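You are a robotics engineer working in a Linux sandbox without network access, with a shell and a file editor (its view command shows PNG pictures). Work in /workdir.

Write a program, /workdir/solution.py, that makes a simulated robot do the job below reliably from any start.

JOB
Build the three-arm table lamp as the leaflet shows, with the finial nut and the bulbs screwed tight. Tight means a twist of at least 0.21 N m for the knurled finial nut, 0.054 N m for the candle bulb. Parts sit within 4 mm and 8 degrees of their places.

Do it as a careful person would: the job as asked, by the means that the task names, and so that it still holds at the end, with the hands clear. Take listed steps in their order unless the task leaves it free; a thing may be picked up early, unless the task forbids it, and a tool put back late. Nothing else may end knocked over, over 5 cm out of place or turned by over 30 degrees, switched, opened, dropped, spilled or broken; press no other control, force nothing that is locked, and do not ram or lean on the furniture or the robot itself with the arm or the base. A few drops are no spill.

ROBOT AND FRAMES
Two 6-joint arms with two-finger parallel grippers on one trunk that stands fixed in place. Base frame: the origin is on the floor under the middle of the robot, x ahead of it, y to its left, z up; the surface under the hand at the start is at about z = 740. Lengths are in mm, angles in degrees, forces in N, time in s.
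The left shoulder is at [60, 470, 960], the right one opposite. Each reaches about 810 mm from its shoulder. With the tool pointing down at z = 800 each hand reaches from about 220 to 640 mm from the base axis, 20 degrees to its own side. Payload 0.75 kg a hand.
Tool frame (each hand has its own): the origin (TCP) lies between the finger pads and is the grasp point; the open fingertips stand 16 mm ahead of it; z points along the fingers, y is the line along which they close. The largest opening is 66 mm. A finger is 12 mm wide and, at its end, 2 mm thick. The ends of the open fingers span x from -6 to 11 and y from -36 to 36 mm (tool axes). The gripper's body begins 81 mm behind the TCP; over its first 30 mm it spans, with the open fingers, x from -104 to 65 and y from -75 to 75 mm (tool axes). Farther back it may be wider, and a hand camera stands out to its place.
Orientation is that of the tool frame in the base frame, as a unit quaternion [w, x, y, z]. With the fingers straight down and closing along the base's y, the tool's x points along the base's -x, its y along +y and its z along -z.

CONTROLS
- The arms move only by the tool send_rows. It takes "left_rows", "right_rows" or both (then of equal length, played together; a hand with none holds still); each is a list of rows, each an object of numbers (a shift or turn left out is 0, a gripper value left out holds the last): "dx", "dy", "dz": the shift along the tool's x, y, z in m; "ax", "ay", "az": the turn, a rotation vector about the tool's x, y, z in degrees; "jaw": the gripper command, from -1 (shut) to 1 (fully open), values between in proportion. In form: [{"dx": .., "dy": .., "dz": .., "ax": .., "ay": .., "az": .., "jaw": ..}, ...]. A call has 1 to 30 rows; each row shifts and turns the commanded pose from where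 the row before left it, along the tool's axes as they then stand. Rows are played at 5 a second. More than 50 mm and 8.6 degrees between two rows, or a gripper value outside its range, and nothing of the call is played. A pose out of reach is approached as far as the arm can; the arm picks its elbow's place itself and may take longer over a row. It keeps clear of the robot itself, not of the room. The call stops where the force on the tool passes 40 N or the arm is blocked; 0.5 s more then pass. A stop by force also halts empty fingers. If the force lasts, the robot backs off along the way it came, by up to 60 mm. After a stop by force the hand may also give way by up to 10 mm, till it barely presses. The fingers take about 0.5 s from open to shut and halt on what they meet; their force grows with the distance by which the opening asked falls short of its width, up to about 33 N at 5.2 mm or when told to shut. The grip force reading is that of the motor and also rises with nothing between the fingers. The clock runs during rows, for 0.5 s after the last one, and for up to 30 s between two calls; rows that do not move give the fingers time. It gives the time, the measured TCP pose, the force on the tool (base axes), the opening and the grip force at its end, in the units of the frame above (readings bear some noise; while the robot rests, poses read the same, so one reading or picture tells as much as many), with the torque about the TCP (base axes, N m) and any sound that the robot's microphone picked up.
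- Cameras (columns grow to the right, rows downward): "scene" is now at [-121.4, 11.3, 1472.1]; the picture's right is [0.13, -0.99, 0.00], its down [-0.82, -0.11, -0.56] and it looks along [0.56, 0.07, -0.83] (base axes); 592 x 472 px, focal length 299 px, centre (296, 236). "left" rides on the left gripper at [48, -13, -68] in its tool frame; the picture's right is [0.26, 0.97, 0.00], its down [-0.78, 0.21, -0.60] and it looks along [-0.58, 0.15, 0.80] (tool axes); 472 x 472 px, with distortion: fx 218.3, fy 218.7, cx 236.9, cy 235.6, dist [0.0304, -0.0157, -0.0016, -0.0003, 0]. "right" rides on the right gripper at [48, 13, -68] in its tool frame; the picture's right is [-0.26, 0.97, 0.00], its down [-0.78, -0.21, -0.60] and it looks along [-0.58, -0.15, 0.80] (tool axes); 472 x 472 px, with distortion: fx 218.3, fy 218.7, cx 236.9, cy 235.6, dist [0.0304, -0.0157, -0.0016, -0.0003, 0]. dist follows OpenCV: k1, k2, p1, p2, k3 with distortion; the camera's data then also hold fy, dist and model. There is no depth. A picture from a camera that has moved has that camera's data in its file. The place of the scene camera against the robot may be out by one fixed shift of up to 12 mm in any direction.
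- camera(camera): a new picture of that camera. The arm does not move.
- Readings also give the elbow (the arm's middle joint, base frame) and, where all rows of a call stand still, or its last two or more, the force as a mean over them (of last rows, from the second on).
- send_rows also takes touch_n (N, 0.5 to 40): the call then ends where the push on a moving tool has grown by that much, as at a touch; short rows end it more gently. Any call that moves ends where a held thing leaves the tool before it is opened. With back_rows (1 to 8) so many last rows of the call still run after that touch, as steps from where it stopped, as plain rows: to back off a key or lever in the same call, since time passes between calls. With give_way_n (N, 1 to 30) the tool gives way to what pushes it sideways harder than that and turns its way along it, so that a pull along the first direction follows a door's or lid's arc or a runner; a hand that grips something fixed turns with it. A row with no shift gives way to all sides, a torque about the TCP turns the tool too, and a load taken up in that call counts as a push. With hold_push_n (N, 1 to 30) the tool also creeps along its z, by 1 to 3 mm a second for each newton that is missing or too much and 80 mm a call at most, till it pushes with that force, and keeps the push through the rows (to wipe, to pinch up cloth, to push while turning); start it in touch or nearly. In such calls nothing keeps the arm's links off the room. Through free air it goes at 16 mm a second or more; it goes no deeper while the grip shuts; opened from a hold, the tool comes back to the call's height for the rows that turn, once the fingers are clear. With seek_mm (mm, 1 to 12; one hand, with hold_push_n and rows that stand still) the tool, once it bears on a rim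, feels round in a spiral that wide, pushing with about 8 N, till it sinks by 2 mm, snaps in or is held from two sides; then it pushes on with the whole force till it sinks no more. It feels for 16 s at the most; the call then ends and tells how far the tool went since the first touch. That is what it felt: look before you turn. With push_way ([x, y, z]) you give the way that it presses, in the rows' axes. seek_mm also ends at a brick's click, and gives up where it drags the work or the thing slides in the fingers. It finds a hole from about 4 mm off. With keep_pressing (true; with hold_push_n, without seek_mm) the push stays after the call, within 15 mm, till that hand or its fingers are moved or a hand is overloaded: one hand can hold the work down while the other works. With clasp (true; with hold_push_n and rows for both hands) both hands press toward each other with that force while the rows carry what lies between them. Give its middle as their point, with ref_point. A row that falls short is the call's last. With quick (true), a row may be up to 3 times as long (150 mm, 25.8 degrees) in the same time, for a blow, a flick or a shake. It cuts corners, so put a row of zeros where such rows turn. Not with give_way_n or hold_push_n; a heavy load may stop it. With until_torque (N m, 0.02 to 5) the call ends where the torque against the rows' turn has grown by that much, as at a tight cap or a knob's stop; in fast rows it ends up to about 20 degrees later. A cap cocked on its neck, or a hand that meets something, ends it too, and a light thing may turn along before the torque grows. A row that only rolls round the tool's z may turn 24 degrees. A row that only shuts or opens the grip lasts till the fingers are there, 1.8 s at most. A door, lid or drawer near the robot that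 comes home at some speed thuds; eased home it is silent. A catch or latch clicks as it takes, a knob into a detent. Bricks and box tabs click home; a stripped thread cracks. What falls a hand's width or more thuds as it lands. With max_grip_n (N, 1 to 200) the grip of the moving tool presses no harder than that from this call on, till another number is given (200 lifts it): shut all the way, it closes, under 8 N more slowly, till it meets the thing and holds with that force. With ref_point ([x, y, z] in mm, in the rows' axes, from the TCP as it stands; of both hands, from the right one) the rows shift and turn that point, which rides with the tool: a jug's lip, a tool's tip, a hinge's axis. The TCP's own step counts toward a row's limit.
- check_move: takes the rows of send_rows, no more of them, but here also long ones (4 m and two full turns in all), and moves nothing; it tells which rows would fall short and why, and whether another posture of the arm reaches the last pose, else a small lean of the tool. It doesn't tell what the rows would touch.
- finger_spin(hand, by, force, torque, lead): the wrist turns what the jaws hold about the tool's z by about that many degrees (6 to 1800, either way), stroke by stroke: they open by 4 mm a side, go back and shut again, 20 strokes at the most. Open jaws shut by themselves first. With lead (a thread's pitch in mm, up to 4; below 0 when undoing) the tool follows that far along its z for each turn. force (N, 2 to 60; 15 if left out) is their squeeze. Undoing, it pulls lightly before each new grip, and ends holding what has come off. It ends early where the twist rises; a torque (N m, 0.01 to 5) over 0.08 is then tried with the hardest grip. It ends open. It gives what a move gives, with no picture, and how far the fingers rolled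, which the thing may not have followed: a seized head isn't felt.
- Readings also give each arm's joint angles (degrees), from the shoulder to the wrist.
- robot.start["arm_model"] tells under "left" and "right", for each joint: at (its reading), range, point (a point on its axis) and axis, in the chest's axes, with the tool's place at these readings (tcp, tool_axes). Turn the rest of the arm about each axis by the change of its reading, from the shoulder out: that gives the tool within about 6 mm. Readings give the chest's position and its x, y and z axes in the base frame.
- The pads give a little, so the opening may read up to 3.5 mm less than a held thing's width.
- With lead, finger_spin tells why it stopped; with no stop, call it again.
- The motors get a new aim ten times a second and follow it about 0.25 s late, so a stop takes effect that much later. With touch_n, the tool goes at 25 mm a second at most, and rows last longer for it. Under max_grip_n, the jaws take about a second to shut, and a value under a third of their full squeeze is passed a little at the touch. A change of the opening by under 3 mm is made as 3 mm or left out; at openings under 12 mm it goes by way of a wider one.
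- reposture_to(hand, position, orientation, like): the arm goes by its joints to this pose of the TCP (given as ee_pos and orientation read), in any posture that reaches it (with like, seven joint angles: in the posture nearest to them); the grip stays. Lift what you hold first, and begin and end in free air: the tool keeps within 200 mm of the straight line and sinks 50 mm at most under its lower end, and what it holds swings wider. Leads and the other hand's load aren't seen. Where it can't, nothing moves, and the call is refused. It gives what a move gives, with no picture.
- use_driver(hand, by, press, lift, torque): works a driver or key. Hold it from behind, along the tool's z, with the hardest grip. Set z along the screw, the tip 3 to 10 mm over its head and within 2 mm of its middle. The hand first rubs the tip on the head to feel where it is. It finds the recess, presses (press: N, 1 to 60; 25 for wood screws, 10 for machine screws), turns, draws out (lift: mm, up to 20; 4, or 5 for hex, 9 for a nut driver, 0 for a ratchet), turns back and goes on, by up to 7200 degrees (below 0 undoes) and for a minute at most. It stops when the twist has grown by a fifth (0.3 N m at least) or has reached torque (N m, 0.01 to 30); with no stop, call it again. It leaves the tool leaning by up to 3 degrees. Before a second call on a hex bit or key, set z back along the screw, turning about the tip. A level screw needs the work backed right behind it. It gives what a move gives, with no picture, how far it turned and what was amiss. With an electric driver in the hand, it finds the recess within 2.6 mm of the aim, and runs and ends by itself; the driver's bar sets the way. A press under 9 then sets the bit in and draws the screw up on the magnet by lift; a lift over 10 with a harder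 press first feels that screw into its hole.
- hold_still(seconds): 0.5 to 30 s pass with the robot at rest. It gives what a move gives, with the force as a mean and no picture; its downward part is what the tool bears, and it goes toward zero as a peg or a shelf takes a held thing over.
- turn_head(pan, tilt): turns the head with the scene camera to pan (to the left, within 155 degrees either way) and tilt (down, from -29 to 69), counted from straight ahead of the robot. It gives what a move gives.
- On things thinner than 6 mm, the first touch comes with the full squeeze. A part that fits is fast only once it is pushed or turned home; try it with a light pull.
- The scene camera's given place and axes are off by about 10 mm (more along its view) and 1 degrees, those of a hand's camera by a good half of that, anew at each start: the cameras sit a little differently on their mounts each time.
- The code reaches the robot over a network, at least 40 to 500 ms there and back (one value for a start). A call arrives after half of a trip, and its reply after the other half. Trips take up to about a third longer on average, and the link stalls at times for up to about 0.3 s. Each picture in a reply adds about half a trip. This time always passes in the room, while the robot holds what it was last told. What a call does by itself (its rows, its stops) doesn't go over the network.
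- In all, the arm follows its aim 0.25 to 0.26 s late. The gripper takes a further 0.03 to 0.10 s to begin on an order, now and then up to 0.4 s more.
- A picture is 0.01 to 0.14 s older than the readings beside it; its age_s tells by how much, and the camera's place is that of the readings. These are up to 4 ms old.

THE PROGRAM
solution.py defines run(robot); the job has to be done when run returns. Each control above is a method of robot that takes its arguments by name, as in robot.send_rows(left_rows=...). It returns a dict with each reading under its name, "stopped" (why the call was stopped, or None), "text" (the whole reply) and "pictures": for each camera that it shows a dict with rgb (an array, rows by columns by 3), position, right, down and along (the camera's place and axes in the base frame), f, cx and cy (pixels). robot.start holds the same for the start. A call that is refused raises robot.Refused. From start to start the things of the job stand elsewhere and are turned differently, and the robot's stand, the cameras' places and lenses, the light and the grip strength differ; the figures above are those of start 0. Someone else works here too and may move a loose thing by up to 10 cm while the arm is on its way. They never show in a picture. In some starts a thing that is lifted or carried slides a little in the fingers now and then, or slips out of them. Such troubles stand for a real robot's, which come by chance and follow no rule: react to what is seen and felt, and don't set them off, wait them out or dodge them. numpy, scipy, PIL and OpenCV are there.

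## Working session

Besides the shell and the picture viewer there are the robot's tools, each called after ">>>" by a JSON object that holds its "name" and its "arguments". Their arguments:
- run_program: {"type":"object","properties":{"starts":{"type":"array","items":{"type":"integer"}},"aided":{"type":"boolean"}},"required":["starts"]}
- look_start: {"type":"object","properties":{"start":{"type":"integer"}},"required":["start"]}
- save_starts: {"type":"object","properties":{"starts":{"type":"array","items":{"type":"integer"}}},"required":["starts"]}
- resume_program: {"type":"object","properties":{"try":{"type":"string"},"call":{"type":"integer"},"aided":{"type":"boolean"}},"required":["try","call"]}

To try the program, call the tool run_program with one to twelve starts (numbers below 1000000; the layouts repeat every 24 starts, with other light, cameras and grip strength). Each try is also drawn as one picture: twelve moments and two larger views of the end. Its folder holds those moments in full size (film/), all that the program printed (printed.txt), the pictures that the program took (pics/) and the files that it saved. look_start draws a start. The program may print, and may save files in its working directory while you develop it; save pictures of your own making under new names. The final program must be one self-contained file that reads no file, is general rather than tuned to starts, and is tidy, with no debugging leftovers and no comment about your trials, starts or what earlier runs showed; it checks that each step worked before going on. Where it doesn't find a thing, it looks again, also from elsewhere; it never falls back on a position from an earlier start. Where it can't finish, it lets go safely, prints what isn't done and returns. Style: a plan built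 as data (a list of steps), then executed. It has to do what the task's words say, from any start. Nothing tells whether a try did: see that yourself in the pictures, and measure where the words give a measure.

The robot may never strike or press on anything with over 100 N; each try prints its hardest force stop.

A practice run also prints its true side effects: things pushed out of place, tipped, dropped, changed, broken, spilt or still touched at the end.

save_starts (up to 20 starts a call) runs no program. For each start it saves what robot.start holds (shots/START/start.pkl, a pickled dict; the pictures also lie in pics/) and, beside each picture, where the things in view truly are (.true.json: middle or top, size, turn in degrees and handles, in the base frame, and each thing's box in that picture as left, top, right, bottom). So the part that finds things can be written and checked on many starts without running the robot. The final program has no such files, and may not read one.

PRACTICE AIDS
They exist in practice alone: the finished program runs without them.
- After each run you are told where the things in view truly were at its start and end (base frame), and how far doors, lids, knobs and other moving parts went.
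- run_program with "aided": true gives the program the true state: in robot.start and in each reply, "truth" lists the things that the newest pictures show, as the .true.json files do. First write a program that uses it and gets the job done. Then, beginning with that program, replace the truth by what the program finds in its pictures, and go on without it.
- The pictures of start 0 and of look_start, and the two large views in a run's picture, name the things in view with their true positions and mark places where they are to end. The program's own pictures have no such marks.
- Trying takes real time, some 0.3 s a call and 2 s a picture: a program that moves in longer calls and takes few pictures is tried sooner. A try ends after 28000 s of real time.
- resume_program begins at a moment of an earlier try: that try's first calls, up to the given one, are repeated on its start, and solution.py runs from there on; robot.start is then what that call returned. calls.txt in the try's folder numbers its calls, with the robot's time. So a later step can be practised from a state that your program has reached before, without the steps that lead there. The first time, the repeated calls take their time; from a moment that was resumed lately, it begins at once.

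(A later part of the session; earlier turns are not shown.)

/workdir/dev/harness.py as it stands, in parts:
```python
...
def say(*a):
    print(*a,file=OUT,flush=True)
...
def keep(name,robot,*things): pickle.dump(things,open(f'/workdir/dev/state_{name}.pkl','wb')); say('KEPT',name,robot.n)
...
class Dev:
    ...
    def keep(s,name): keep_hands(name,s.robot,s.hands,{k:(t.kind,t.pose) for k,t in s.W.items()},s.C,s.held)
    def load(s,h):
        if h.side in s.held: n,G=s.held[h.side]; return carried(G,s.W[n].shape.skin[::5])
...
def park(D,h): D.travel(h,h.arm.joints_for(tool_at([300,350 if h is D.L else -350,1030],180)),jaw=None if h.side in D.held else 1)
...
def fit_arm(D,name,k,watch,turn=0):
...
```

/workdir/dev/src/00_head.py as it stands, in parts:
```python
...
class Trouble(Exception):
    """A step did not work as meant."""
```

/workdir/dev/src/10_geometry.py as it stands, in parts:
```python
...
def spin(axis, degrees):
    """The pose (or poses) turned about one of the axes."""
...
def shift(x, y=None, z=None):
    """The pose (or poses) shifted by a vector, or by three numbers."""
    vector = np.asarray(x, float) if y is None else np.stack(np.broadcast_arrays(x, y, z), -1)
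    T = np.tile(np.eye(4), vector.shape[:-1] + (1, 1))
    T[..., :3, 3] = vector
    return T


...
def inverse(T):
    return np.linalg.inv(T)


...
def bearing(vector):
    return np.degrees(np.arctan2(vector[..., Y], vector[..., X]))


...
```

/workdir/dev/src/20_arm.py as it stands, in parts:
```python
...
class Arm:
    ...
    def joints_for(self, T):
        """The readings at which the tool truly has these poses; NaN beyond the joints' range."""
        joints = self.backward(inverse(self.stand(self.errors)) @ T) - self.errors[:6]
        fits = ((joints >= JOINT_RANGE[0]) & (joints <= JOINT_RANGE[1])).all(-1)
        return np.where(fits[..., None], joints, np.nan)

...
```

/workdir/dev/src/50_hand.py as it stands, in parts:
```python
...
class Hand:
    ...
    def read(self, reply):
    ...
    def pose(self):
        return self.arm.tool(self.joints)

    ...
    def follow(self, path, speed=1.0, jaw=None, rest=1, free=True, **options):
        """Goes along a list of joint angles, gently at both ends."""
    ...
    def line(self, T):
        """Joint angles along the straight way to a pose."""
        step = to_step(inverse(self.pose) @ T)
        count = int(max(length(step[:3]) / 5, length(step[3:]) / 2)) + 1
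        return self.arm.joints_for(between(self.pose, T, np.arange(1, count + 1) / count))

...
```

```bash
cd /workdir/dev/src; cat 45_room.py 50_hand.py; cat ../harness.py; cat /workdir/solution.py
```

```text
# ------------------------------------------------------------------ keeping clear of things

def corners_of(low, high):
    return np.array(list(itertools.product(*zip(low, high))), float)


# The hand behind its fingers, as boxes in the tool frame: rail, body, camera and the housing opposite it.
HAND_BOXES = np.array([[(-30, -75, -112), (30, 75, -80)], [(-36, -33, -200), (36, 33, -80)],
                       [(30, -28, -92), (65, 28, -63)], [(-115, -26, -150), (-36, 26, -80)]], float)
HAND_CORNERS = np.vstack([corners_of(*box) for box in HAND_BOXES])
FINGER_CORNERS = np.vstack([corners_of((x0, y0, z), (x1, y1, z)) for z, x0, x1, y0, y1 in FINGER])
FINGER_PLANES = np.unique(ConvexHull(FINGER_CORNERS).equations.round(4), axis=0).astype(np.float32)
BODY_ALLOWANCE, LINK_RADIUS = 2.0, 45.0


def hand_gap(local, opening):
    """How far points of the tool frame are from the hand, at least."""
    local = local.astype(np.float32)
    mirrored = np.stack([local[..., X], np.abs(local[..., Y]) - opening / 2, local[..., Z]])
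    gap = (np.tensordot(FINGER_PLANES[:, :3], mirrored, 1).T + FINGER_PLANES[:, 3]).T.max(0)
    for low, high in HAND_BOXES.astype(np.float32):
        beyond = [np.maximum(low[k] - local[..., k], local[..., k] - high[k]) for k in range(3)]
        gap = np.minimum(gap, np.maximum.reduce(beyond) - BODY_ALLOWANCE)
    return gap


def hand_corners(opening):
    finger = FINGER_CORNERS + [0, opening / 2, 0]
    return np.vstack([finger, finger * [1, -1, 1], HAND_CORNERS + [0, 0, BODY_ALLOWANCE]])


class Obstacles:
    """Points that a hand has to keep away from, sorted into cells."""

    CELL, FAR = 14.0, 30.0

    def __init__(self, points, floor):
        self.floor, self.tree = floor, cKDTree(points)
        cells = np.floor(points / self.CELL).astype(int)
        keys = (cells - cells.min(0)) @ [1, 1000, 1000000]
        order = np.argsort(keys, kind="stable")
        _, first, counts = np.unique(keys[order], return_index=True, return_counts=True)
        self.centres = (cells[order[first]] + 0.5) * self.CELL
        self.members = points[order[first[:, None] + (np.arange(28) / 28 * counts[:, None]).astype(int)]]

    def gap(self, arm, joints, opening, load=None, enough=FAR):
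        """The smallest gap at each of these postures, up to what is enough.  The load is points in the tool frame."""
        _, elbow, wrist, tool = (arm.stand(arm.errors) @ link for link in arm.links(joints + arm.errors[:6]))
        corners = carried(tool, hand_corners(opening))
        gaps = np.minimum((corners[..., Z] - self.floor(corners)).min(1), enough)
        reach = enough + self.CELL * 0.87
        near = np.flatnonzero(((self.centres > corners.min((0, 1)) - reach) & (self.centres < corners.max((0, 1)) + reach)).all(1))
        back = inverse(tool)
        posture, cell = np.nonzero(hand_gap(carried(back, self.centres[near]), opening) < reach)
        if len(cell):
            np.minimum.at(gaps, posture, hand_gap(carried(back[posture], self.members[near[cell]]), opening).min(1))
        forearm = np.linspace(elbow[:, :3, 3], wrist[:, :3, 3], 8, axis=1)
        gaps = np.minimum(gaps, self.tree.query(forearm, distance_upper_bound=enough + LINK_RADIUS)[0].min(1) - LINK_RADIUS)
        if load is not None:
            points = carried(tool, load)
            gaps = np.minimum(gaps, (points[..., Z] - self.floor(points)).min(1))
            gaps = np.minimum(gaps, self.tree.query(points, distance_upper_bound=enough)[0].min(1) - 2)
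        return gaps


def effort(joints, others):
    """About how far, in mm, the hand sweeps between two postures."""
    return length((joints - others) * [8, 8, 6, 2.5, 3.5, 1.5])


def plan_route(arm, start, goal, gap_at, margin=16.0):
    """The corners of a way between two postures on which `gap_at` stays above the margin."""
    ends = np.array([start, goal])
    poses = arm.tool(ends)
    inward = unit((arm.shoulder - poses[:, :3, 3]) * [1, 1, 0])
    stops = [arm.joints_for(shift(inward * back + UP * lift) @ poses)
             for lift, back in itertools.product((0, 35, 80, 140, 200), (0, 50, 120, 200)) if lift or back]
    for turn, stretch in itertools.product(np.linspace(*np.sort(ends[:, 0]) + [-12, 12], 5), (-25, -5, 15)):
        stops.append([[turn, stretch, 85 - stretch, *ends[:, 3:].mean(0)], [turn, stretch, 85 - stretch, 0, 80, 0]])
    stops = np.vstack(stops)
    stops = stops[~np.isnan(stops).any(1)]
    at_ends = gap_at(ends)
    nodes, known = ends, {}

    def free(i, j):
        if (i, j) not in known:
            span = effort(nodes[i], nodes[j])
            along = np.linspace(0, span, int(span / 18) + 3)[1:-1]
            needed = np.full(len(along), margin)
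            for end, index, distance in ((0, i, along), (1, j, span - along)):
                if index == end:
                    needed = np.minimum(needed, at_ends[end] - 1.5 + 0.08 * distance)
            way = nodes[i] + np.outer(along / max(span, 1e-6), nodes[j] - nodes[i])
            known[i, j] = i == j or all((gap_at(way[k::3]) >= needed[k::3]).all() for k in range(min(3, len(way))))
        return known[i, j]

    if free(0, 1):
        return nodes[1:]
    nodes = np.vstack([ends, stops[gap_at(stops) >= margin + 3]])
    costs = effort(nodes[2:, None], nodes[2:]) + effort(start, nodes[2:])[:, None] + effort(goal, nodes[2:])
    for i, j in np.column_stack(np.unravel_index(np.argsort(costs, None), costs.shape)) + 2:
        if len(known) > 150:
            break
        if known.get((j, 1), True) and free(0, i) and free(j, 1) and free(i, j):
            return nodes[[i, j, 1]]
    raise Trouble("no free way")


# ------------------------------------------------------------------ moving a hand

FULL_OPENING = 66.0


def between(start, end, shares):
    """Poses on the straight way from one pose to another."""
    step = to_step(inverse(start) @ end)
    return start @ from_step(np.multiply.outer(shares, step))


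class Hand:
    """Drives one arm.  Its joints stick, so each is aimed a little beyond where it should go."""

    def __init__(self, robot, side):
        self.robot, self.side, self.arm = robot, side, Arm(side)
        self.way = np.zeros(6)                                   # the way each joint last went
        self.gear_play = np.zeros(6)                             # between the motors and the links
        self.read(robot.start)
        self.aim = self.motors.copy()
        self.sag = np.zeros(6)                                   # what the aim has to make up for besides

    def read(self, reply):
        w, *vector = reply[self.side + "_orientation"]
        T = shift(reply[self.side + "_ee_pos"])
        T[:3, :3] = Rotation.from_quat([*vector, w]).as_matrix()
        self.motors = self.arm.backward(T)
        self.opening = reply[self.side + "_gripper_width"]
        self.force = np.array(reply[self.side + "_wrist_force"])
        self.torque = np.array(reply[self.side + "_torque"])
        return reply

    @property
    def joints(self):
        return self.motors + self.gear_play

    @property
    def drag(self):
        """How far each joint trails its aim.  The shoulder's friction grows with the arm's stretch."""
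        stretch = length((self.arm.links(self.joints)[2][:3, 3] - self.arm.shoulder)[:2])
        return np.array([0.08, 0.0014 * stretch, 0.3, 0.1, 0.12, 0.15])

    @property
    def pose(self):
        return self.arm.tool(self.joints)

    def look(self):
        picture = self.robot.camera(camera=self.side)["pictures"][self.side]
        camera = shift(picture["position"])
        camera[:3, :3] = Rotation.from_matrix(np.array([picture[key] for key in ("right", "down", "along")]).T).as_matrix()
        before = self.gear_play
        self.gear_play = self.arm.backward(camera @ inverse(self.arm.given_mount)) - self.motors
        self.sag += before - self.gear_play
        return View(self.arm, picture, self.joints, self.opening)

    def send(self, aims, jaw=None, **options):
        """Plays one row for each set of joint aims."""
        poses = self.arm.forward(np.vstack([self.aim, aims]))
        steps = to_step(inverse(poses[:-1]) @ poses[1:]) * ([0.001] * 3 + [1] * 3)
        rows = [dict(zip(("dx", "dy", "dz", "ax", "ay", "az"), map(float, step))) for step in steps]
        if jaw is not None:
            rows[0]["jaw"] = float(jaw)
        for first in range(0, len(rows), 30):
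            reply = self.read(self.robot.send_rows(**{self.side + "_rows": rows[first:first + 30]}, **options))
            self.aim = (self.motors if reply["stopped"] else aims[first:first + 30][-1]).copy()
            if reply["stopped"]:
                break
        return reply

    def follow(self, path, speed=1.0, jaw=None, rest=1, free=True, **options):
        """Goes along a list of joint angles, gently at both ends."""
        path = np.vstack([self.joints, path])
        poses = self.arm.forward(path)
        steps = to_step(inverse(poses[:-1]) @ poses[1:])
        cost = np.maximum(length(steps[:, :3]) / 34, length(steps[:, 3:]) / 7) / speed + 1e-6
        reach = np.r_[0, np.cumsum(cost)]
        count = int(reach[-1]) + 4
        pace = np.minimum(1, np.minimum(np.arange(1, count + 1) / 2, np.arange(count, 0, -1) ** 2 / 12))
        marks = np.cumsum(pace) / pace.sum() * reach[-1]
        rows = np.stack([np.interp(marks, reach, column) for column in path.T], 1)
        here, way = path[0], self.way.copy()
        aims, drag = [], self.drag
        for row, after in zip([path[0], *rows], [*rows, rows[-1]]):
            ahead = after if aims else rows[min(2, count - 1)]
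            way = np.where(np.abs(ahead - here) > 0.015, np.sign(ahead - here), way)
            here = np.where((row - here) * way > 0, row, here)
            aims.append(here + self.sag + way * drag)
        before, self.way = self.way, way
        reply = self.send(np.array(aims + aims[-1:] * rest), jaw, **options)
        if free and not reply["stopped"]:
            self.sag = self.aim - self.joints - way * self.drag
        self.miss, self.flipped = self.joints - path[-1], before * way < 0
        return reply

    def line(self, T):
        """Joint angles along the straight way to a pose."""
        step = to_step(inverse(self.pose) @ T)
        count = int(max(length(step[:3]) / 5, length(step[3:]) / 2)) + 1
        return self.arm.joints_for(between(self.pose, T, np.arange(1, count + 1) / count))

    def glide(self, T, speed=0.5, **options):
        path = self.line(T)
        if np.isnan(path).any():
            raise Trouble("out of reach")
        return self.follow(path, speed, **options)

    def swing(self, joints, speed=1.0, **options):
        return self.follow(np.linspace(self.joints, joints, 30)[1:], speed, **options)

    def set_jaw(self, opening, **options):
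        return self.send(np.tile(self.aim, (3, 1)), np.clip(opening / FULL_OPENING * 2 - 1, -1, 1), **options)
exec(open('/workdir/dev/lib.py').read())
import json, traceback
class Spy:
    def __init__(s,robot): s.r=robot; s.start=robot.start; s.Refused=robot.Refused; s.log=[dict(name='start',kw={},r=robot.start)]; s.n=0; s.last=robot.start
    def __getattr__(s,name):
        f=getattr(s.r,name)
        def call(**kw):
            r=f(**kw); s.n+=1
            if 'left_ee_pos' in r: s.last=r
            s.log.append(dict(name=name,kw=kw,r=r,last={k:v for k,v in s.last.items() if k not in('pictures','truth','text')})); return r
        return call
OUT=None
def say(*a):
    print(*a,file=OUT,flush=True)
def tool_at(p,yaw=0,tilt=0,towards=0):
    """tool pointing down, x along bearing yaw; leaning so that the fingers point along bearing `towards`"""
    return shift(p)@spin(Z,towards)@spin(Y,-tilt)@spin(Z,yaw-towards)@spin(X,180)
def cal0(hands):
    for h,(e,l,b) in zip(hands,pickle.load(open('/workdir/dev/cal0.pkl','rb'))): h.arm.errors,h.arm.level,h.arm.balance=e,l,b
def run(robot):
    global OUT
    OUT=open('out.txt','w'); spy=Spy(robot)
    try: experiment(spy)
    except Exception: say(traceback.format_exc()); print(traceback.format_exc()[-600:])
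    pickle.dump(spy.log,open('log.pkl','wb'))
def rep(robot,tag,h,T=None,pic=False):
    v=h.look() if pic else None; P=h.pose
    say(robot.n,tag,robot.last['clock'],'at',P[:3,3],'err',(np.r_[P[:3,3]-T[:3,3],to_step(P@inverse(T))[3:]] if T is not None else ''),'F',h.force,'M',h.torque,'w',h.opening,robot.last[h.side+'_gripper_force'],robot.last['stopped'],{k:v for k,v in robot.last.items() if not k.startswith(('left_','right_','chest','head','clock','text','pictures','truth','stopped','left joints','right joints'))})
    return v
def settle(h,T,n=3,tol=1.0):
    for i in range(n):
        h.glide(T)
        e=h.pose[:3,3]-T[:3,3]; say('   e',e)
        if length(e[:2])<tol and abs(e[2])<1.5*tol+.7: break
def keep(name,robot,*things): pickle.dump(things,open(f'/workdir/dev/state_{name}.pkl','wb')); say('KEPT',name,robot.n)
def keep_hands(name,robot,hands,*more): keep(name,robot,[({k:v for k,v in h.__dict__.items() if k not in('robot','arm')},h.arm.__dict__) for h in hands],*more)
def load_hands(name,robot):
    hands=[Hand(robot,s) for s in('left','right')]; D,*more=pickle.load(open(f'/workdir/dev/state_{name}.pkl','rb'))
    for h,(d,a) in zip(hands,D):
        d.pop('drag',0); h.__dict__.update(d); h.arm.__dict__.update(a)
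        if 'sag' not in d: h.sag=h.aim-h.joints-h.way*h.drag
    return (hands,*more)
@dataclass(eq=False)
class Thing:
    kind: str
    pose: np.ndarray
    @property
    def shape(s): return SHAPES[s.kind]
    def may_hide(s,eye,p,r):
        c=carried(s.pose,s.shape.middle); d=p-eye; t=np.clip((c-eye)@d/(d@d),0,1.2); return length(eye+t*d-c)<r+s.shape.reach
def lying(p,b,r): return shift(p)@spin(Z,b)@spin(Y,90)@shift(0,0,-r)
def boxpts(lo,hi,s=4): return Block(1,lo,hi).skin(s)
def world0():
    T=json.load(open(_g.glob('/workdir/shots/0/pics/*scene*.true.json')[0]))['things']; W={}
    for t in T:
        k=NAMES[t['name']]; P=shift(*t['centre'][:2],t['foot_top_z'][0])@spin(Z,t['yaw'])
        if k=='arm': P=shift(t['centre'][0],-216,794)@spin(Z,-90)
        n=k if k not in('arm','pan','sleeve','shade') else k+str(sum(x.startswith(k) for x in W)); W[n]=Thing(k,P)
    W['nut']=Thing('nut',shift(593.3,100.1,749)); W['bulb0']=Thing('bulb',lying([487.5,-345.5,766],194.5,35)); W['bulb1']=Thing('bulb',lying([588,-345,766],142,35))
    C=[boxpts((x-11,-226,749),(x+11,-203,794)) for x in(383,478,573)]+[boxpts((x-16,-402,749),(x+16,-370,765)) for x in(393,488,583)]
    y,h=np.meshgrid(np.arange(-262,162,6.),np.arange(0,310,6.)); C.append(np.stack([645+h*.25,y,749+h],-1).reshape(-1,3))
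    return W,np.vstack(C)
class Dev:
    def __init__(s,robot,name=None):
        s.robot=robot
        if name: s.hands,s.W,s.C,s.held=load_hands(name,robot); s.W={k:Thing(*v) for k,v in s.W.items()}
        else: s.hands=[Hand(robot,x) for x in('left','right')]; cal0(s.hands); s.W,s.C=world0(); s.held={}
        s.L,s.R=s.hands
    def keep(s,name): keep_hands(name,s.robot,s.hands,{k:(t.kind,t.pose) for k,t in s.W.items()},s.C,s.held)
    def load(s,h):
        if h.side in s.held: n,G=s.held[h.side]; return carried(G,s.W[n].shape.skin[::5])
    def obstacles(s,h,without=()):
        o=s.hands[h is s.L]; hn=[v[0] for v in s.held.values()]
        P=[s.C]+[carried(t.pose,t.shape.skin) for n,t in s.W.items() if n not in without and n not in hn]
        P+=[carried(o.pose,boxpts(*b,9)) for b in HAND_BOXES]+[carried(o.pose,boxpts((-12,-45,-80),(15,45,16),9))]
        if s.load(o) is not None and s.held[o.side][0] not in without: P.append(carried(o.pose,s.load(o)))
        return Obstacles(np.vstack(P),lambda p:np.full(p.shape[:-1],749.))
    def travel(s,h,q,jaw=None,without=()):
        O=s.obstacles(h,without); op=66 if jaw else h.opening
        way=plan_route(h.arm,h.joints,q,lambda J:O.gap(h.arm,J,op,s.load(h)))
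        pts=np.vstack([np.linspace(a,b,15)[1:] for a,b in zip([h.joints,*way],way)]); return h.follow(pts,jaw=jaw)
    def choose(s,h,poses,opening,without=(),cost=0,need=3,load=None):
        """poses: N x K x 4 x 4"""
        J=h.arm.joints_for(poses); ok=~np.isnan(J).any((1,2)); O=s.obstacles(h,without)
        c=cost+np.maximum(0,35-J[...,2]).max(1)+np.maximum(0,25-J[...,4]).max(1)+.01*effort(J[:,0],h.joints)+np.maximum(0,np.abs(J[...,5])-140).max(1)*.3; best=None
        for i in np.flatnonzero(ok)[np.argsort(c[ok])][:400]:
            if best and c[i]>best[0]: break
            g=O.gap(h.arm,J[i],opening,load,12).min()
            if g>need and (best is None or c[i]+3*max(0,8-g)<best[0]): best=(c[i]+3*max(0,8-g),i,g)
        if best is None: raise Trouble('no pose')
        say('chose',best,J[best[1],-1]); return best[1]
    def view(s,h,p,dist,az,el,without=()):
        d=np.array([np.cos(np.radians(el))*np.cos(np.radians(az)),np.cos(np.radians(el))*np.sin(np.radians(az)),np.sin(np.radians(el))])
        C=plane(p+dist*d,unit(np.cross(UP,d)),np.cross(-d,unit(np.cross(UP,d))))
        r,u=[a.ravel() for a in np.meshgrid(np.arange(0,360,10),[12,22,32])]
        P=C@spin(Z,r)@spin(X,-u)@inverse(h.arm.mount(h.arm.errors))
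        i=s.choose(h,P[:,None],66,without,cost=np.abs(u-22)*.2,need=10,load=s.load(h)); s.travel(h,h.arm.joints_for(P[i]),without=without); return h.look()
    def grips(s,p,tilts,depth=0):
        a,t,f=[x.ravel() for x in np.meshgrid(np.arange(0,360,10),tilts,[180,0])]
        return np.array([tool_at(p,aa+ff,tt,aa) for aa,tt,ff in zip(a,t,f)])@shift(-3.0,0,-depth),t
    def pick(s,h,n,height,tilts,width,depth=4,P=None,force=200):
        t=s.W[n]
        G,tl=s.grips(carried(t.pose,[0,0,height]),tilts,depth) if P is None else (P,0)
        seq=np.stack([G@shift(0,0,-55),G@shift(0,0,-25),G],1); i=s.choose(h,seq,width,[n],cost=tl*.3,need=1.5); G0=inverse(t.pose)@G[i]
        s.travel(h,h.arm.joints_for(seq[i,0]),jaw=1); V=[h.look()]; h.glide(seq[i,1],jaw=width/33-1); V.append(h.look())
        f=fit(t.shape,t.pose,V,np.array([3,3,.3,0,0,2. if t.kind in('arm','bulb') else 0])); say(n,'fit',f.pose[:3,3]-t.pose[:3,3],f.support); t.pose=f.pose
        T=t.pose@G0; settle(h,T); rep(s.robot,'at',h,T,1); h.set_jaw(0,max_grip_n=force); rep(s.robot,'shut',h,T,1)
        s.held[h.side]=(n,inverse(h.pose)@t.pose); h.glide(shift(0,0,45)@h.pose,.3); s.inhand(h)
    def inhand(s,h,V=None,sp=(1.5,1,1.5,1,2,1)):
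        n,G=s.held[h.side]; V=V or [(h.look(),h.pose)]
        f=fit(s.W[n].shape,G,[v for v,_ in V],np.array(sp,float),axes=np.eye(4),carriers=[c for _,c in V]); say(n,'in hand',to_step(f.pose@inverse(G)),f.support,'at',f.pose[:3,3]); s.held[h.side]=(n,f.pose)
        s.pics=[crop(v,s.W[n].shape,c@f.pose) for v,c in V]
def present(D,h,n_views,p=(330,0,1010),tilt=80):
    """holds the part up between the arms and looks at it with the other hand"""
    o=D.hands[h is D.L]; n,G=D.held[h.side]; sg=1 if h is D.R else -1
    P=np.array([tool_at(p,a+f,t,a) for a in sg*np.arange(20,130,10) for t in (tilt-10,tilt,tilt+10) for f in (0,180)])
    i=D.choose(h,P[:,None],h.opening,load=D.load(h)); D.travel(h,h.arm.joints_for(P[i])); V=[(h.look(),h.pose)]
    for dist,az,el in n_views:
        try: V.append((D.view(o,carried(h.pose@G,D.W[n].shape.middle),dist,az,el),h.pose))
        except Trouble as e: say('no view',dist,az,el,e)
    return V
def place_choice(D,h,poses,yaws=np.arange(0,360,10),without=()):
    n,G=D.held[h.side]; seq=np.array([[P@spin(Z,y)@inverse(G) for P in poses] for y in yaws])
    i=D.choose(h,seq,h.opening+8,without,need=1); return seq[i]

def park(D,h): D.travel(h,h.arm.joints_for(tool_at([300,350 if h is D.L else -350,1030],180)),jaw=None if h.side in D.held else 1)
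def put(D,h,goal,hover,yaws=np.arange(0,360,10),without=(),short=0,press=6,width=None,watch=None,release=True):
    """lowers the held part from `hover` above its goal"""
    n,G=D.held[h.side]; robot=D.robot
    seq=np.array([[goal@spin(Z,y)@shift(0,0,z)@inverse(G) for z in (hover+22,hover+4,(hover+short)/2,short)] for y in yaws])
    i=D.choose(h,seq,h.opening+6,without,need=.5); goal=goal@spin(Z,yaws[i])
    D.travel(h,h.arm.joints_for(seq[i,0])); o=D.hands[h is D.L]
    if watch: D.view(o,carried(goal,[0,0,hover]),*watch)
    D.inhand(h); G=D.held[h.side][1]; at=lambda z:goal@shift(0,0,z)@inverse(G)
    for off in [(0,0),(2,0),(-1,1.7),(-1,-1.7),(3,3),(-3,3),(-3,-3),(3,-3)]:
        O=shift(*off,0); settle(h,O@at(hover+4),3,.7); rep(robot,f'hover {off}',h,O@at(hover+4))
        z=max(hover-16,short-press); h.glide(O@at(z),.12,free=False); rep(robot,'try',h,at(z))
        if watch: o.look()
        now=(inverse(goal)@h.pose@G)[2,3]
        if now<max(hover-7,short+1.5): break
    else: raise Trouble('not on')
    if z>short-press:
        goal=shift(np.clip((h.pose@G)[:3,3]-goal[:3,3],-2,2)*[1,1,0])@goal; h.glide(at(short-press),.25,free=False); rep(robot,'down',h,at(short))
    if release: let_go(D,h,goal,width)
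    return goal
def let_go(D,h,goal,width=None):
    n,G=D.held.pop(h.side); h.glide(h.pose,.2,free=False); h.set_jaw(width or min(66,h.opening+12)); rep(D.robot,'open',h,None,1); D.W[n].pose=goal
    h.glide(h.pose@shift(0,0,-25)if 0 else shift(0,0,25)@h.pose@shift(0,0,-20),.3); h.look()
    say([(t['name'],t['centre'],t['foot_top_z'],t['tilt'],t['yaw']) for t in things_of(D.robot.log[-1]['r'].get('truth',[])) if NAMES.get(t['name'])==D.W[n].kind])
def approach(h,T,back,stops=(14,6,0),tol=.8,tries=3,look=True):
    """comes to T from the direction `back`"""
    for k in range(tries):
        for s in stops if k==0 else (13,5,0):
            h.glide(shift(back*s)@T,.4)
            if look and s<7: v=h.look()
            e=h.pose[:3,3]-T[:3,3]-back*s; say('   e',s,e)
        if length(e-back*(e@back))<tol: break
def pick2(D,h,n,P,width,cost=0,force=200,lift=45,spread=None,need=1.5):
    t=D.W[n]; seq=np.stack([P@shift(0,0,-60),P@shift(0,0,-30),P],1); i=D.choose(h,seq,width,[n],cost=cost,need=need); G0=inverse(t.pose)@P[i]
    D.travel(h,h.arm.joints_for(seq[i,0]),jaw=1); V=[h.look()]; h.glide(seq[i,1],jaw=width/33-1); V.append(h.look())
    f=fit(t.shape,t.pose,V,np.array([3,3,.3,0,0,2. if t.kind in('arm','bulb') else 0] if spread is None else spread)); say(n,'fit',f.pose[:3,3]-t.pose[:3,3],f.support); t.pose=f.pose
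    T=t.pose@G0; approach(h,T,-T[:3,2],(10,0),1.5,2); h.set_jaw(0,max_grip_n=force); rep(D.robot,'shut',h,T,1)
    D.held[h.side]=(n,inverse(h.pose)@t.pose); h.glide(shift(0,0,lift)@h.pose,.15,free=False); rep(D.robot,'lifted',h,shift(0,0,lift)@T); D.inhand(h)
def measure(D,h,target,tshape,spread,tspread,watch=True):
    """fits the held part and the target in the same pictures; returns the target's pose"""
    n,G=D.held[h.side]; o=D.hands[h is D.L]; V=[h.look()]+([o.look()] if watch else []); S=D.W[n].shape
    held=Thing(D.W[n].kind,h.pose@G); tt=Thing(tshape,target)
    f=fit(S,h.pose@G,V,np.array(spread,float),axes=h.pose@shift(3.5,0,14),others=[tt],reaches=(7,4,2,1.2)); held.pose=f.pose
    g=fit(SHAPES[tshape],target,V,np.array(tspread,float),others=[held],reaches=(3,1.5,1.2))
    G2=inverse(h.pose)@f.pose; say('measure held',to_step(inverse(G)@G2),round(f.support,2),f.doubt,'target',to_step(inverse(target)@g.pose),round(g.support,2)); D.held[h.side]=(n,G2)
    D.pics=[draw(v,SHAPES[tshape],g.pose,crop(v,S,f.pose),s=0) if 0 else crop(v,S,f.pose,others=[tt]) for v in V]+[crop(v,SHAPES[tshape],g.pose,others=[held]) for v in V]
    return g.pose
def fit_arm(D,name,k,watch,turn=0):
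    L,R=D.hands; robot=D.robot; A=D.W[name]; H=D.W['hub']
    ts=np.repeat([0,10,20,30],2); P=np.array([A.pose@shift(1.5,0,.3+abs(t)*.085)@spin(Y,t)@spin(Z,y)@spin(X,180)@shift(-3.45,0,-16.3) for t,y in zip(ts,[0,180]*4)])
    goal=lambda:H.pose@spin(Z,120*k)@shift(18,0,26)
    ok=~np.isnan(R.arm.joints_for(shift(0,0,50)@goal()@inverse(A.pose)@P)).any(1)
    pick2(D,R,name,P[ok],18,cost=ts[ok]*.3,spread=[2,2,1,.3,.3,1.5]); pics=D.pics
    at=lambda z:goal()@shift(0,0,z)@inverse(D.held['right'][1])
    D.travel(R,R.arm.joints_for(at(55))); R.glide(at(38)); D.view(L,carried(goal(),[15,0,10]),*watch)
    for attempt in range(6):
        H.pose=measure(D,R,H.pose,'hub',[1,.4,1,.5,4,.5],[.7,.7,.5,1.5,1.5,2]); pics+=D.pics if attempt==0 else D.pics[:2]
        R.glide(at(30),.4); R.look(); R.glide(at(25),.4)
        H.pose=measure(D,R,H.pose,'hub',[.5,.3,.5,.3,2,.3],[.5,.5,.5,0,0,1]); rep(robot,'hover',R,at(25))
        R.glide(at(15),.1,free=False); rep(robot,'try',R,at(20.8),1); L.look()
        if (inverse(goal())@R.pose@D.held['right'][1])[2,3]<17.5: break
        R.glide(shift(0,0,38-(inverse(goal())@R.pose@D.held['right'][1])[2,3])@R.pose,.2,free=False)
    R.glide(shift(0,0,-4-(inverse(goal())@R.pose@D.held['right'][1])[2,3])@R.pose,.12,free=False); rep(robot,'down',R,at(0),1)
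    measure(D,R,H.pose,'hub',[1,.4,1,.5,4,.5],[.7,.7,.5,0,0,2]); montage(pics+D.pics,'b.png',5)
    if turn:
        park(D,L); C=shift(H.pose[:3,3]); P0=shift(0,0,.5)@R.pose; J=R.arm.joints_for(C@spin(Z,np.linspace(0,turn,40)[1:])@inverse(C)@P0); say(J[-1]); R.follow(J,.4,free=False); M=C@spin(Z,turn)@inverse(C); rep(robot,'turned',R,M@P0,1)
        for n,t in D.W.items():
            if n=='hub' or n[:3]=='arm' and t.pose[2,3]>850: t.pose=M@t.pose
    let_go(D,R,goal(),22)
exec(open('/workdir/dev/harness.py').read())
def experiment(robot):
    D=Dev(robot,'l'); L,R=D.hands; F=D.W['foot'].pose; park(D,L)
    fit_arm(D,'arm1',1,(170,120,15),-120); D.keep('m')
    fit_arm(D,'arm2',2,(170,120,15)); park(D,L); D.keep('n')
```

```bash
cd /workdir; cat dev/lib.py; cat dev/last.py
```

```text
"""dev loader: executes the source modules into this namespace"""
import glob as _g, os as _o, glob, os, json
for _f in sorted(_g.glob('/workdir/dev/src/*.py')):
    exec(compile(open(_f).read(), _f, 'exec'), globals())
np.set_printoptions(suppress=True, linewidth=200, precision=2)
import pickle, sys, time
def q_of(r,h): return np.array(r[h+'_joint angles'],float)[[0,1,3,4,5,6]]
def ee_of(r,h):
    q=r[h+'_orientation']; T=shift(r[h+'_ee_pos']); T[:3,:3]=Rotation.from_quat([q[1],q[2],q[3],q[0]]).as_matrix(); return T
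def cam_of(P):
    T=shift(P['position']); u,_,v=np.linalg.svd(np.array([P['right'],P['down'],P['along']]).T); T[:3,:3]=u@v; return T
def load_views(run,source='cam',upto=999):
    arms=[Arm('left'),Arm('right')]; V=[]; L=pickle.load(open(f'/workdir/runs/{run}/log.pkl','rb'))
    for i,e in enumerate(L[:upto]):
        if e['name']=='camera' and e['kw']['camera']!='scene':
            h=e['kw']['camera']; a=arms[h=='right']; P=e['r']['pictures'][h]
            q={'cam':a.backward(cam_of(P)@inverse(a.given_mount)),'ee':a.backward(ee_of(e['last'],h)),'q':q_of(e['last'],h)}
            v=View(a,P,q[source],e['last'][h+'_gripper_width']); v.qs=q; v.truth=e['r'].get('truth'); v.index=i; V.append(v)
    return arms,V,L
from PIL import Image
def montage(ims,out,cols=4,scale=1.0):
    ims=[cv2.resize(np.ascontiguousarray(i),None,fx=scale,fy=scale,interpolation=cv2.INTER_AREA if scale<1 else cv2.INTER_CUBIC) for i in ims]
    h=max(i.shape[0] for i in ims); w=max(i.shape[1] for i in ims); W=np.zeros((h*-(-len(ims)//cols),w*cols,3),np.uint8)
    for j,i in enumerate(ims): W[j//cols*h:j//cols*h+i.shape[0],j%cols*w:j%cols*w+i.shape[1]]=i if i.ndim==3 else i[...,None]
    Image.fromarray(W).save('/workdir/dev/'+out)
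S7=[0,3,5,6,9,10,13,14,19,20,21,23]
def calibrated(run,upto=999,cal=None):
    arms,V,L=load_views(run,upto=upto); f=f'/workdir/dev/cal_{cal or run}.pkl'
    if not _o.path.exists(f):
        P=calibrate(arms,[v for v in V if v.index<38 or run[:3]!='007']); pickle.dump(([a.errors for a in arms],P),open(f,'wb'))
    E,P=pickle.load(open(f,'rb'))
    for a,e in zip(arms,E): a.errors=e
    for v in V: v.place()
    for a in arms: balance_colours(a,V)
    return arms,V,L,P
def ortho(v,T,ur,vr,s=3,grid=10,gamma=1):
    """picture on the plane of T's x (right) and y (up)"""
    u,w=np.meshgrid(np.arange(ur[0],ur[1],1/s),np.arange(vr[1],vr[0],-1/s))
    px=v.pixels(carried(T,np.stack([u,w,0*u],-1).reshape(-1,3))).reshape(u.shape+(2,)).astype(np.float32)
    im=cv2.remap(np.clip((v.rgb/255.)**gamma*255,0,255).astype(np.uint8),px,None,cv2.INTER_CUBIC)
    if grid:
        ov=im.copy()
        for a in range(int(np.ceil(ur[0]/grid))*grid,int(ur[1]),grid):
            x=int(round((a-ur[0])*s)); cv2.line(ov,(x,0),(x,im.shape[0]),(255,0,0) if a==0 else (0,255,255),1)
        for a in range(int(np.ceil(vr[0]/grid))*grid,int(vr[1]),grid):
            y=int(round((vr[1]-a)*s)); cv2.line(ov,(0,y),(im.shape[1],y),(255,0,0) if a==0 else (0,255,255),1)
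        im=cv2.addWeighted(im,.72,ov,.28,0)
        for a in range(int(np.ceil(ur[0]/grid/2))*grid*2,int(ur[1]),grid*2): cv2.putText(im,str(a),(int((a-ur[0])*s)-8,10),0,.35,(255,0,0))
        for a in range(int(np.ceil(vr[0]/grid/2))*grid*2,int(vr[1]),grid*2): cv2.putText(im,str(a),(0,int((vr[1]-a)*s)+3),0,.35,(255,0,0))
    return im
def plane(o,u,w):
    T=shift(o); T[:3,:3]=np.array([u,w,np.cross(u,w)],float).T; return T
def draw(v,shape,pose,im=None,s=1,o=(0,0),col=(255,0,0),others=()):
    seen=sight(shape,pose,v,others,count=200)
    for p,n in zip(seen.pixels,seen.normals):
        q=(p-o+.5)*s-.5; t=n[::-1]*[1,-1]*1.5
        cv2.line(im,tuple(((q-t)*16).astype(int).tolist()),tuple(((q+t)*16).astype(int).tolist()),col,1,cv2.LINE_AA,4)
    return im
def crop(v,shape,pose,size=300,pad=1.25,others=(),gamma=.75):
    px=v.pixels(carried(pose,shape.skin)); px=px[(px>-500).all(1)]; px=px if len(px) else np.zeros((1,2)); c=(px.min(0)+px.max(0))/2; r=max((px.max(0)-px.min(0)).max()/2*pad,12); s=size/(2*r); o=c-r
    im=cv2.warpAffine(np.clip((v.rgb/255)**gamma*255,0,255).astype(np.uint8),np.array([[s,0,(.5-o[0])*s-.5],[0,s,(.5-o[1])*s-.5]]),(size,size),flags=cv2.INTER_CUBIC)
    return draw(v,shape,pose,im,s,o,others=others)
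NAMES={'lamp foot':'foot','brass stem':'stem','china bead':'bead','lamp hub':'hub','hub cover':'cover','lamp arm':'arm','drip pan':'pan','candle sleeve':'sleeve','tulip shade':'shade'}
def things_of(t): return t['things'] if isinstance(t,dict) else t
def near_views(V,p,n): return sorted([v for v in V if v.shows(v.pixels(p))],key=lambda v:length(v.eye-p))[:n]
def align_truth(arms,V,truth,reaches=(9,5,2.5,1.2)):
    A=[]
    for th in things_of(truth):
        k=NAMES[th['name']]
        if k in('arm','foot','shade') or th['tilt']>3: continue
        T=shift(*th['centre'][:2],th['foot_top_z'][0]); f=fit(SHAPES[k],T,near_views(V,T[:3,3],14)[-8:] if reaches[0]>5 else near_views(V,T[:3,3],10),np.array([10,10,5,0,0,0.]),reaches=reaches)
        if f.support>.35: A.append(np.r_[T[:3,3],f.pose[:3,3]])
    A=np.array(A); m=A.mean(0); R,_=Rotation.align_vectors(A[:,:3]-m[:3],A[:,3:]-m[3:]); G=shift(m[:3]); G[:3,:3]=R.as_matrix(); G=G@shift(-m[3:])
    for a in arms: a.level=G@a.level
    for v in V: v.place()
    return carried(G,A[:,3:])-A[:,:3]
def start0():
    arms,V,L,P=calibrated('006_start0'); align_truth(arms,V,L[0]['r'].get('truth') or V[0].truth) if 0 else None
    import json; truth=json.load(open(_g.glob('/workdir/shots/0/pics/*scene*.true.json')[0]))
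    align_truth(arms,V,truth); W=[]
    for run,lo in (('005_start0',0),('008_start0',40)):
        for v in load_views(run)[1]:
            if v.index>lo: v.arm=arms[v.arm.side=='right']; v.place(); W.append(v)
    e=align_truth(arms,W+V,truth,(3,1.5)); print(e.std(0))
    return arms,W,V,truth
def tune(shape,cases,sigma=1.0,reach=4,fixed=()):
    """one step of outline regression; cases = [(pose, views)]"""
    out=[]
    for body in shape.bodies:
        if not isinstance(body,Lathe): out.append(body); continue
        A=[];PL=[];WO=[];O=body.outline;n=len(O)
        for pose,views in cases:
            for v in views:
                s=sight(shape,pose,v,count=150)
                if len(s.points)<4: continue
                pl,wo=find_edges(s,reach); p=s.points-body.at; rz=np.c_[np.hypot(p[:,0],p[:,1]),p[:,2]]
                t=np.clip(np.einsum('nkd,kd->nk',rz[:,None]-O,body.runs)/np.maximum((body.runs**2).sum(1),1e-9),0,1); d=length(rz[:,None]-O-t[...,None]*body.runs); k=d.argmin(1); i=np.arange(len(k)); t=t[i,k]; on=d[i,k]<.05
                er=unit(p*[1,1,0]); g=np.stack([np.sum((v.pixels(carried(pose,s.points+.1*e))-s.pixels)*s.normals,1)/.1 for e in (er,UP)],1)
                J=np.zeros((len(k),n,2)); J[i,k]+=g*(1-t)[:,None]; J[i,(k+1)%n]+=g*t[:,None]
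                A.append(J.reshape(len(k),-1)[on]);PL.append(pl[on]);WO.append(wo[on])
        A,PL,WO=map(np.vstack,(A,PL,WO)); x=np.zeros(2*n)
        D=np.eye(2*n)/sigma; same=[]
        for a in range(n):
            if O[a,0]==0: D[2*a,2*a]=1e3
            if O[a,1]==0: D[2*a+1,2*a+1]=1e3
            for b in range(a):
                for c in (0,1):
                    if O[a,c]==O[b,c] and (a-b==1 or a-b==n-1): r=np.zeros(2*n); r[2*a+c]=300; r[2*b+c]=-300; same.append(r)
        D=np.vstack([D]+same)
        for w in np.geomspace(reach*.7,.6,10):
            miss=PL-(A@x)[:,None]; pull=WO*np.exp(-.5*(miss/w)**2); pull/=pull.sum(1,keepdims=True)+.25
            x+=np.linalg.solve(A.T@(A*pull.sum(1)[:,None])/10+D.T@D,A.T@(pull*miss).sum(1)/10-D.T@D@x)
        out.append(Lathe(body.stuff,(O+x.reshape(-1,2)).round(2)*(O!=0),body.at))
    return Shape(*out)
def outlines(shape): return [[tuple(float(round(c,1)) for c in p) for p in b.outline] for b in shape.bodies if isinstance(b,Lathe)]
def plot(series,size=300,title=''):
    """series: (x,y,colour,line)"""
    im=np.full((size,size,3),255,np.uint8); P=np.vstack([np.c_[s[0],s[1]] for s in series]); lo,hi=np.nanmin(P,0),np.nanmax(P,0); pad=(hi-lo)*.06+1e-6; lo-=pad; hi+=pad
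    f=lambda x,y:(int((x-lo[0])/(hi[0]-lo[0])*size),int((hi[1]-y)/(hi[1]-lo[1])*size))
    for k in (0,1):
        st=10**np.floor(np.log10((hi-lo)[k]/3)); st*=[1,2,5][int(np.searchsorted([8,16],(hi-lo)[k]/st))]
        for t in np.arange(np.ceil(lo[k]/st)*st,hi[k],st):
            a,b=(f(t,lo[1]),f(t,hi[1])) if k==0 else (f(lo[0],t),f(hi[0],t)); cv2.line(im,a,b,(215,215,215)); cv2.putText(im,'%g'%round(t,4),(a[0]+1,a[1]-2),0,.33,(0,0,0))
    for x,y,c,l in series:
        p=[f(*q) for q in zip(x,y)]
        for q in p: cv2.circle(im,q,2,c,-1)
        if l: cv2.polylines(im,[np.array(p)],False,c)
    cv2.putText(im,title,(size//3,12),0,.45,(0,0,0)); return im
def views0(runs,calib=None):
    arms=[Arm('left'),Arm('right')]
    for a,(e,l,b) in zip(arms,pickle.load(open('/workdir/dev/cal0.pkl','rb'))): a.errors,a.level,a.balance=e,l,b
    W=[]
    for run in runs:
        for v in load_views(run)[1]: v.arm=arms[v.arm.side=='right']; v.place(); v.run=run; W.append(v)
    return W
def side(v,p,r,zr,s=6,grid=5,gamma=.75):
    d=unit((np.array(p)-v.eye)*[1,1,0]); return ortho(v,plane(p,np.cross(d,UP),UP),(-r,r),zr,s,grid,gamma)
def score(shape,cases,w=.8):
    t=n=0
    for pose,views in cases:
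        for v in views:
            s=sight(shape,pose,v,count=100)
            if len(s.points)>3: pl,wo=find_edges(s,3); t+=(wo*np.exp(-.5*(pl/w)**2)).max(1).sum(); n+=len(pl)
    return t/n
def tune_params(make,p,cases,spread,steps=(1,.5,.25),ws=(1.5,1,.8),only=None):
    p=dict(p)
    for st,w in zip(steps,ws):
        S=make(**p); cases=[(fit(S,T,V,np.array(spread,float),reaches=(3,1.5)).pose,V) for T,V in cases]; best=score(S,cases,w)
        for k in only or p:
            for sg in(1,-1):
                moved=False
                for _ in range(4):
                    q=dict(p); q[k]=round(p[k]+sg*st,3); sc=score(make(**q),cases,w)
                    if sc<=best: break
                    p,best,moved=q,sc,True
                if moved: break
        print(round(best,3),p,flush=True)
    return p,cases
from lib import *
L=pickle.load(open(f'/workdir/runs/{sys.argv[1]}/log.pkl','rb')); ims=[]
n=int(sys.argv[2]); cols=int(sys.argv[3]); sc=float(sys.argv[4]); P=[(i,e) for i,e in enumerate(L) if e['name']=='camera']
if len(sys.argv)>5: P=[(i,e) for i,e in P if i in eval(sys.argv[5])]
for i,e in P[-n:]:
    im=np.clip((e['r']['pictures'][e['kw']['camera']]['rgb']/255)**.75*255,0,255).astype(np.uint8).copy(); cv2.putText(im,f"{i} {e['kw']['camera']}",(5,25),0,.8,(255,0,0),2); ims.append(im)
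montage(ims,'a.png',cols,sc)
```

View /workdir/start0/pics/000_scene.png

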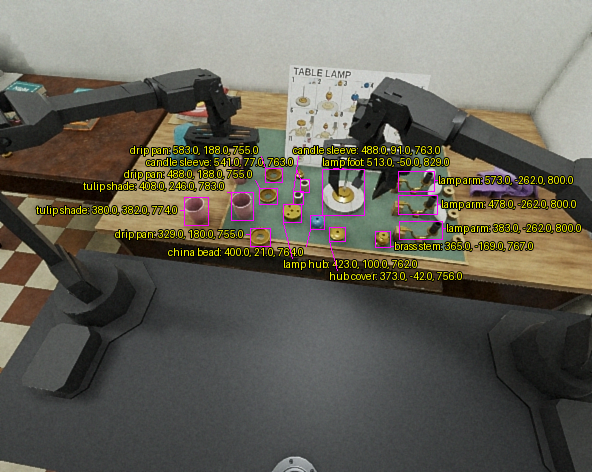

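```bash
cd /workdir/dev; python - <<'E'
import re
s=open('harness.py').read()
s=s.replace("""    ok=~np.isnan(R.arm.joints_for(shift(0,0,50)@goal()@inverse(A.pose)@P)).any(1)
""","""    C=shift(H.pose[:3,3]); J=R.arm.joints_for((C@spin(Z,np.linspace(0,turn,13))@inverse(C)@shift(0,0,20)@goal()@inverse(A.pose))[:,None]@P)
    ok=~np.isnan(J).any((0,2))&(np.abs(np.diff(J,axis=0)).max((0,2))<40); say('ok',ok,J[0,:,5],J[-1,:,5])
""")
open('harness.py','w').write(s)
s=open('src/50_hand.py').read()
s=s.replace("""        path = np.vstack([self.joints, path])
        poses""","""        if np.isnan(path).any():
            raise Trouble("out of reach")
        path = np.vstack([self.joints, path])
        poses""").replace("""        path = self.line(T)
        if np.isnan(path).any():
            raise Trouble("out of reach")
        return self.follow(path, speed, **options)""","""        return self.follow(self.line(T), speed, **options)""")
open('src/50_hand.py','w').write(s)
E
python - <<'E'
import os; os.chdir('/workdir/dev')
exec(open('harness.py').read())
D,W,C,held=pickle.load(open('state_l.pkl','rb'))
for k,(kind,P) in W.items(): print(k,P[:3,3],round(float(bearing(P[:3,0]))))
a=Arm('right'); a.__dict__.update(D[1][1])
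A=W['arm1'][1]; H=W['hub'][1]
ts=np.repeat([0,10,20,30],2); P=np.array([A@shift(1.5,0,.3+abs(t)*.085)@spin(Y,t)@spin(Z,y)@spin(X,180)@shift(-3.45,0,-16.3) for t,y in zip(ts,[0,180]*4)])
print(a.joints_for(P))
Cc=shift(H[:3,3])
for turn in (0,-60,-120,60,120): print(turn,a.joints_for(Cc@spin(Z,turn)@inverse(Cc)@H@spin(Z,120)@shift(18,0,26)@inverse(A)@P)[:,5])
E
```

```text
foot [ 434.32 -108.99  748.89] 0
stem [ 434.75 -108.62  785.  ] 170
bead [ 434.64 -109.46  821.  ] 170
hub [ 434.56 -109.95  851.3 ] -172
cover [373. -42. 749.] -90
arm0 [ 416.74 -112.47  877.3 ] -172
pan0 [329. 180. 749.] 77
sleeve0 [541.  77. 749.] 12
shade0 [408. 246. 749.] 79
arm1 [ 478.4 -216.   795.3] -90
pan1 [488. 188. 749.] -90
sleeve1 [488.  91. 749.] 56
shade1 [380. 382. 740.] -44
arm2 [ 573.4 -216.   795.3] -90
pan2 [583. 188. 749.] -90
sleeve2 [ 543. -159.  749.] -45
nut [593.3 100.1 749. ] 0
bulb0 [ 521.39 -336.74  766.  ] -165
bulb1 [ 615.58 -366.55  766.  ] 142
[[ 28.98  39.15  79.16   3.98  65.43 -59.28]
 [ 28.29  38.54  80.31   3.99  64.89 120.02]
 [ 25.12  36.28  85.02  15.04  58.52 -69.22]
 [ 24.4   35.91  85.99  15.19  58.05 109.89]
 [ 21.12  34.73  89.86  28.44  54.03 -82.06]
 [ 20.38  34.61  90.64  28.72  53.68  96.86]
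 [ 17.13  34.56  93.65  43.27  52.68 -96.77]
 [ 16.41  34.7   94.23  43.61  52.49  82.04]]
0 [ -86.56   92.68  -92.89   86.35  -99.     80.26 -104.56   74.74]
-60 [-25.59 154.07 -29.8  149.68 -37.32 141.85 -50.82 127.78]
-120 [  36.21 -143.34   41.54 -137.81   50.4  -128.65   64.46 -114.14]
60 [-145.78   33.81 -147.59   32.25     nan     nan     nan     nan]
120 [155.92 -23.78 157.13 -22.8     nan    nan    nan    nan]
```

```bash
cd /workdir; cat > solution.py <<'E'
exec(open('/workdir/dev/harness.py').read())
def experiment(robot):
    D=Dev(robot,'l'); L,R=D.hands; F=D.W['foot'].pose; park(D,L)
    fit_arm(D,'arm1',1,(170,120,15),-120); D.keep('m')
    fit_arm(D,'arm2',2,(170,120,15)); park(D,L); D.keep('n')
E
```

```text
(no output)
```

>>> {"name": "resume_program", "arguments": {"try": "025_start0", "call": 156, "aided": true}}

```text
start 0: the program ran to its end; ended at 520 s after 85 calls; force stops 0; side effects: none; picture: runs/027_start0/film.png
truly, at the start (base frame, mm): lamp foot middle [513.0, -50.0, 829.0], turned -90.0 degrees; brass stem middle [365.0, -169.0, 767.0], turned 66.0 degrees; china bead middle [400.0, 21.0, 764.0], turned -114.0 degrees; lamp hub middle [423.0, 100.0, 762.0], turned -90.0 degrees; hub cover middle [373.0, -42.0, 756.0], turned -90.0 degrees; lamp arm middle [383.0, -262.0, 800.0], turned -90.0 degrees; drip pan middle [329.0, 180.0, 755.0], turned 77.0 degrees; candle sleeve middle [541.0, 77.0, 763.0], turned 12.0 degrees; tulip shade middle [408.0, 246.0, 783.0], turned 79.0 degrees; lamp arm middle [478.0, -262.0, 800.0], turned -90.0 degrees; drip pan middle [488.0, 188.0, 755.0], turned -90.0 degrees; candle sleeve middle [488.0, 91.0, 763.0], turned 56.0 degrees; tulip shade middle [380.0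, 382.0, 774.0], turned -44.0 degrees; lamp arm middle [573.0, -262.0, 800.0], turned -90.0 degrees; drip pan middle [583.0, 188.0, 755.0], turned -90.0 degrees; candle sleeve middle [543.0, -159.0, 763.0], turned -45.0 degrees
truly, at the end (base frame, mm): lamp foot middle [434.0, -109.0, 829.0], turned -83.0 degrees; brass stem middle [435.0, -109.0, 803.0], turned 170.0 degrees; china bead middle [434.0, -108.0, 836.0], turned 169.0 degrees; lamp hub middle [434.0, -109.0, 864.0], turned 71.0 degrees; hub cover middle [373.0, -42.0, 756.0], turned -90.0 degrees; lamp arm middle [455.0, -48.0, 882.0], turned 71.0 degrees; drip pan middle [329.0, 180.0, 755.0], turned 77.0 degrees; candle sleeve middle [541.0, 77.0, 763.0], turned 12.0 degrees; tulip shade middle [408.0, 246.0, 783.0], turned 79.0 degrees; lamp arm middle [371.0, -121.0, 882.0], turned -169.0 degrees; drip pan middle [488.0, 188.0, 755.0], turned -90.0 degrees; candle sleeve middle [488.0, 91.0, 763.0], turned 56.0 degrees; tulip shade middle [380.0, 382.0, 774.0], turned -44.0 degrees; lamp arm middle [477.0, -158.0, 882.0], turned -49.0 degrees; drip pan middle [583.0, 188.0, 755.0], turned -90.0 degrees; candle sleeve middle [543.0, -159.0, 763.0], turned -45.0 degrees
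```

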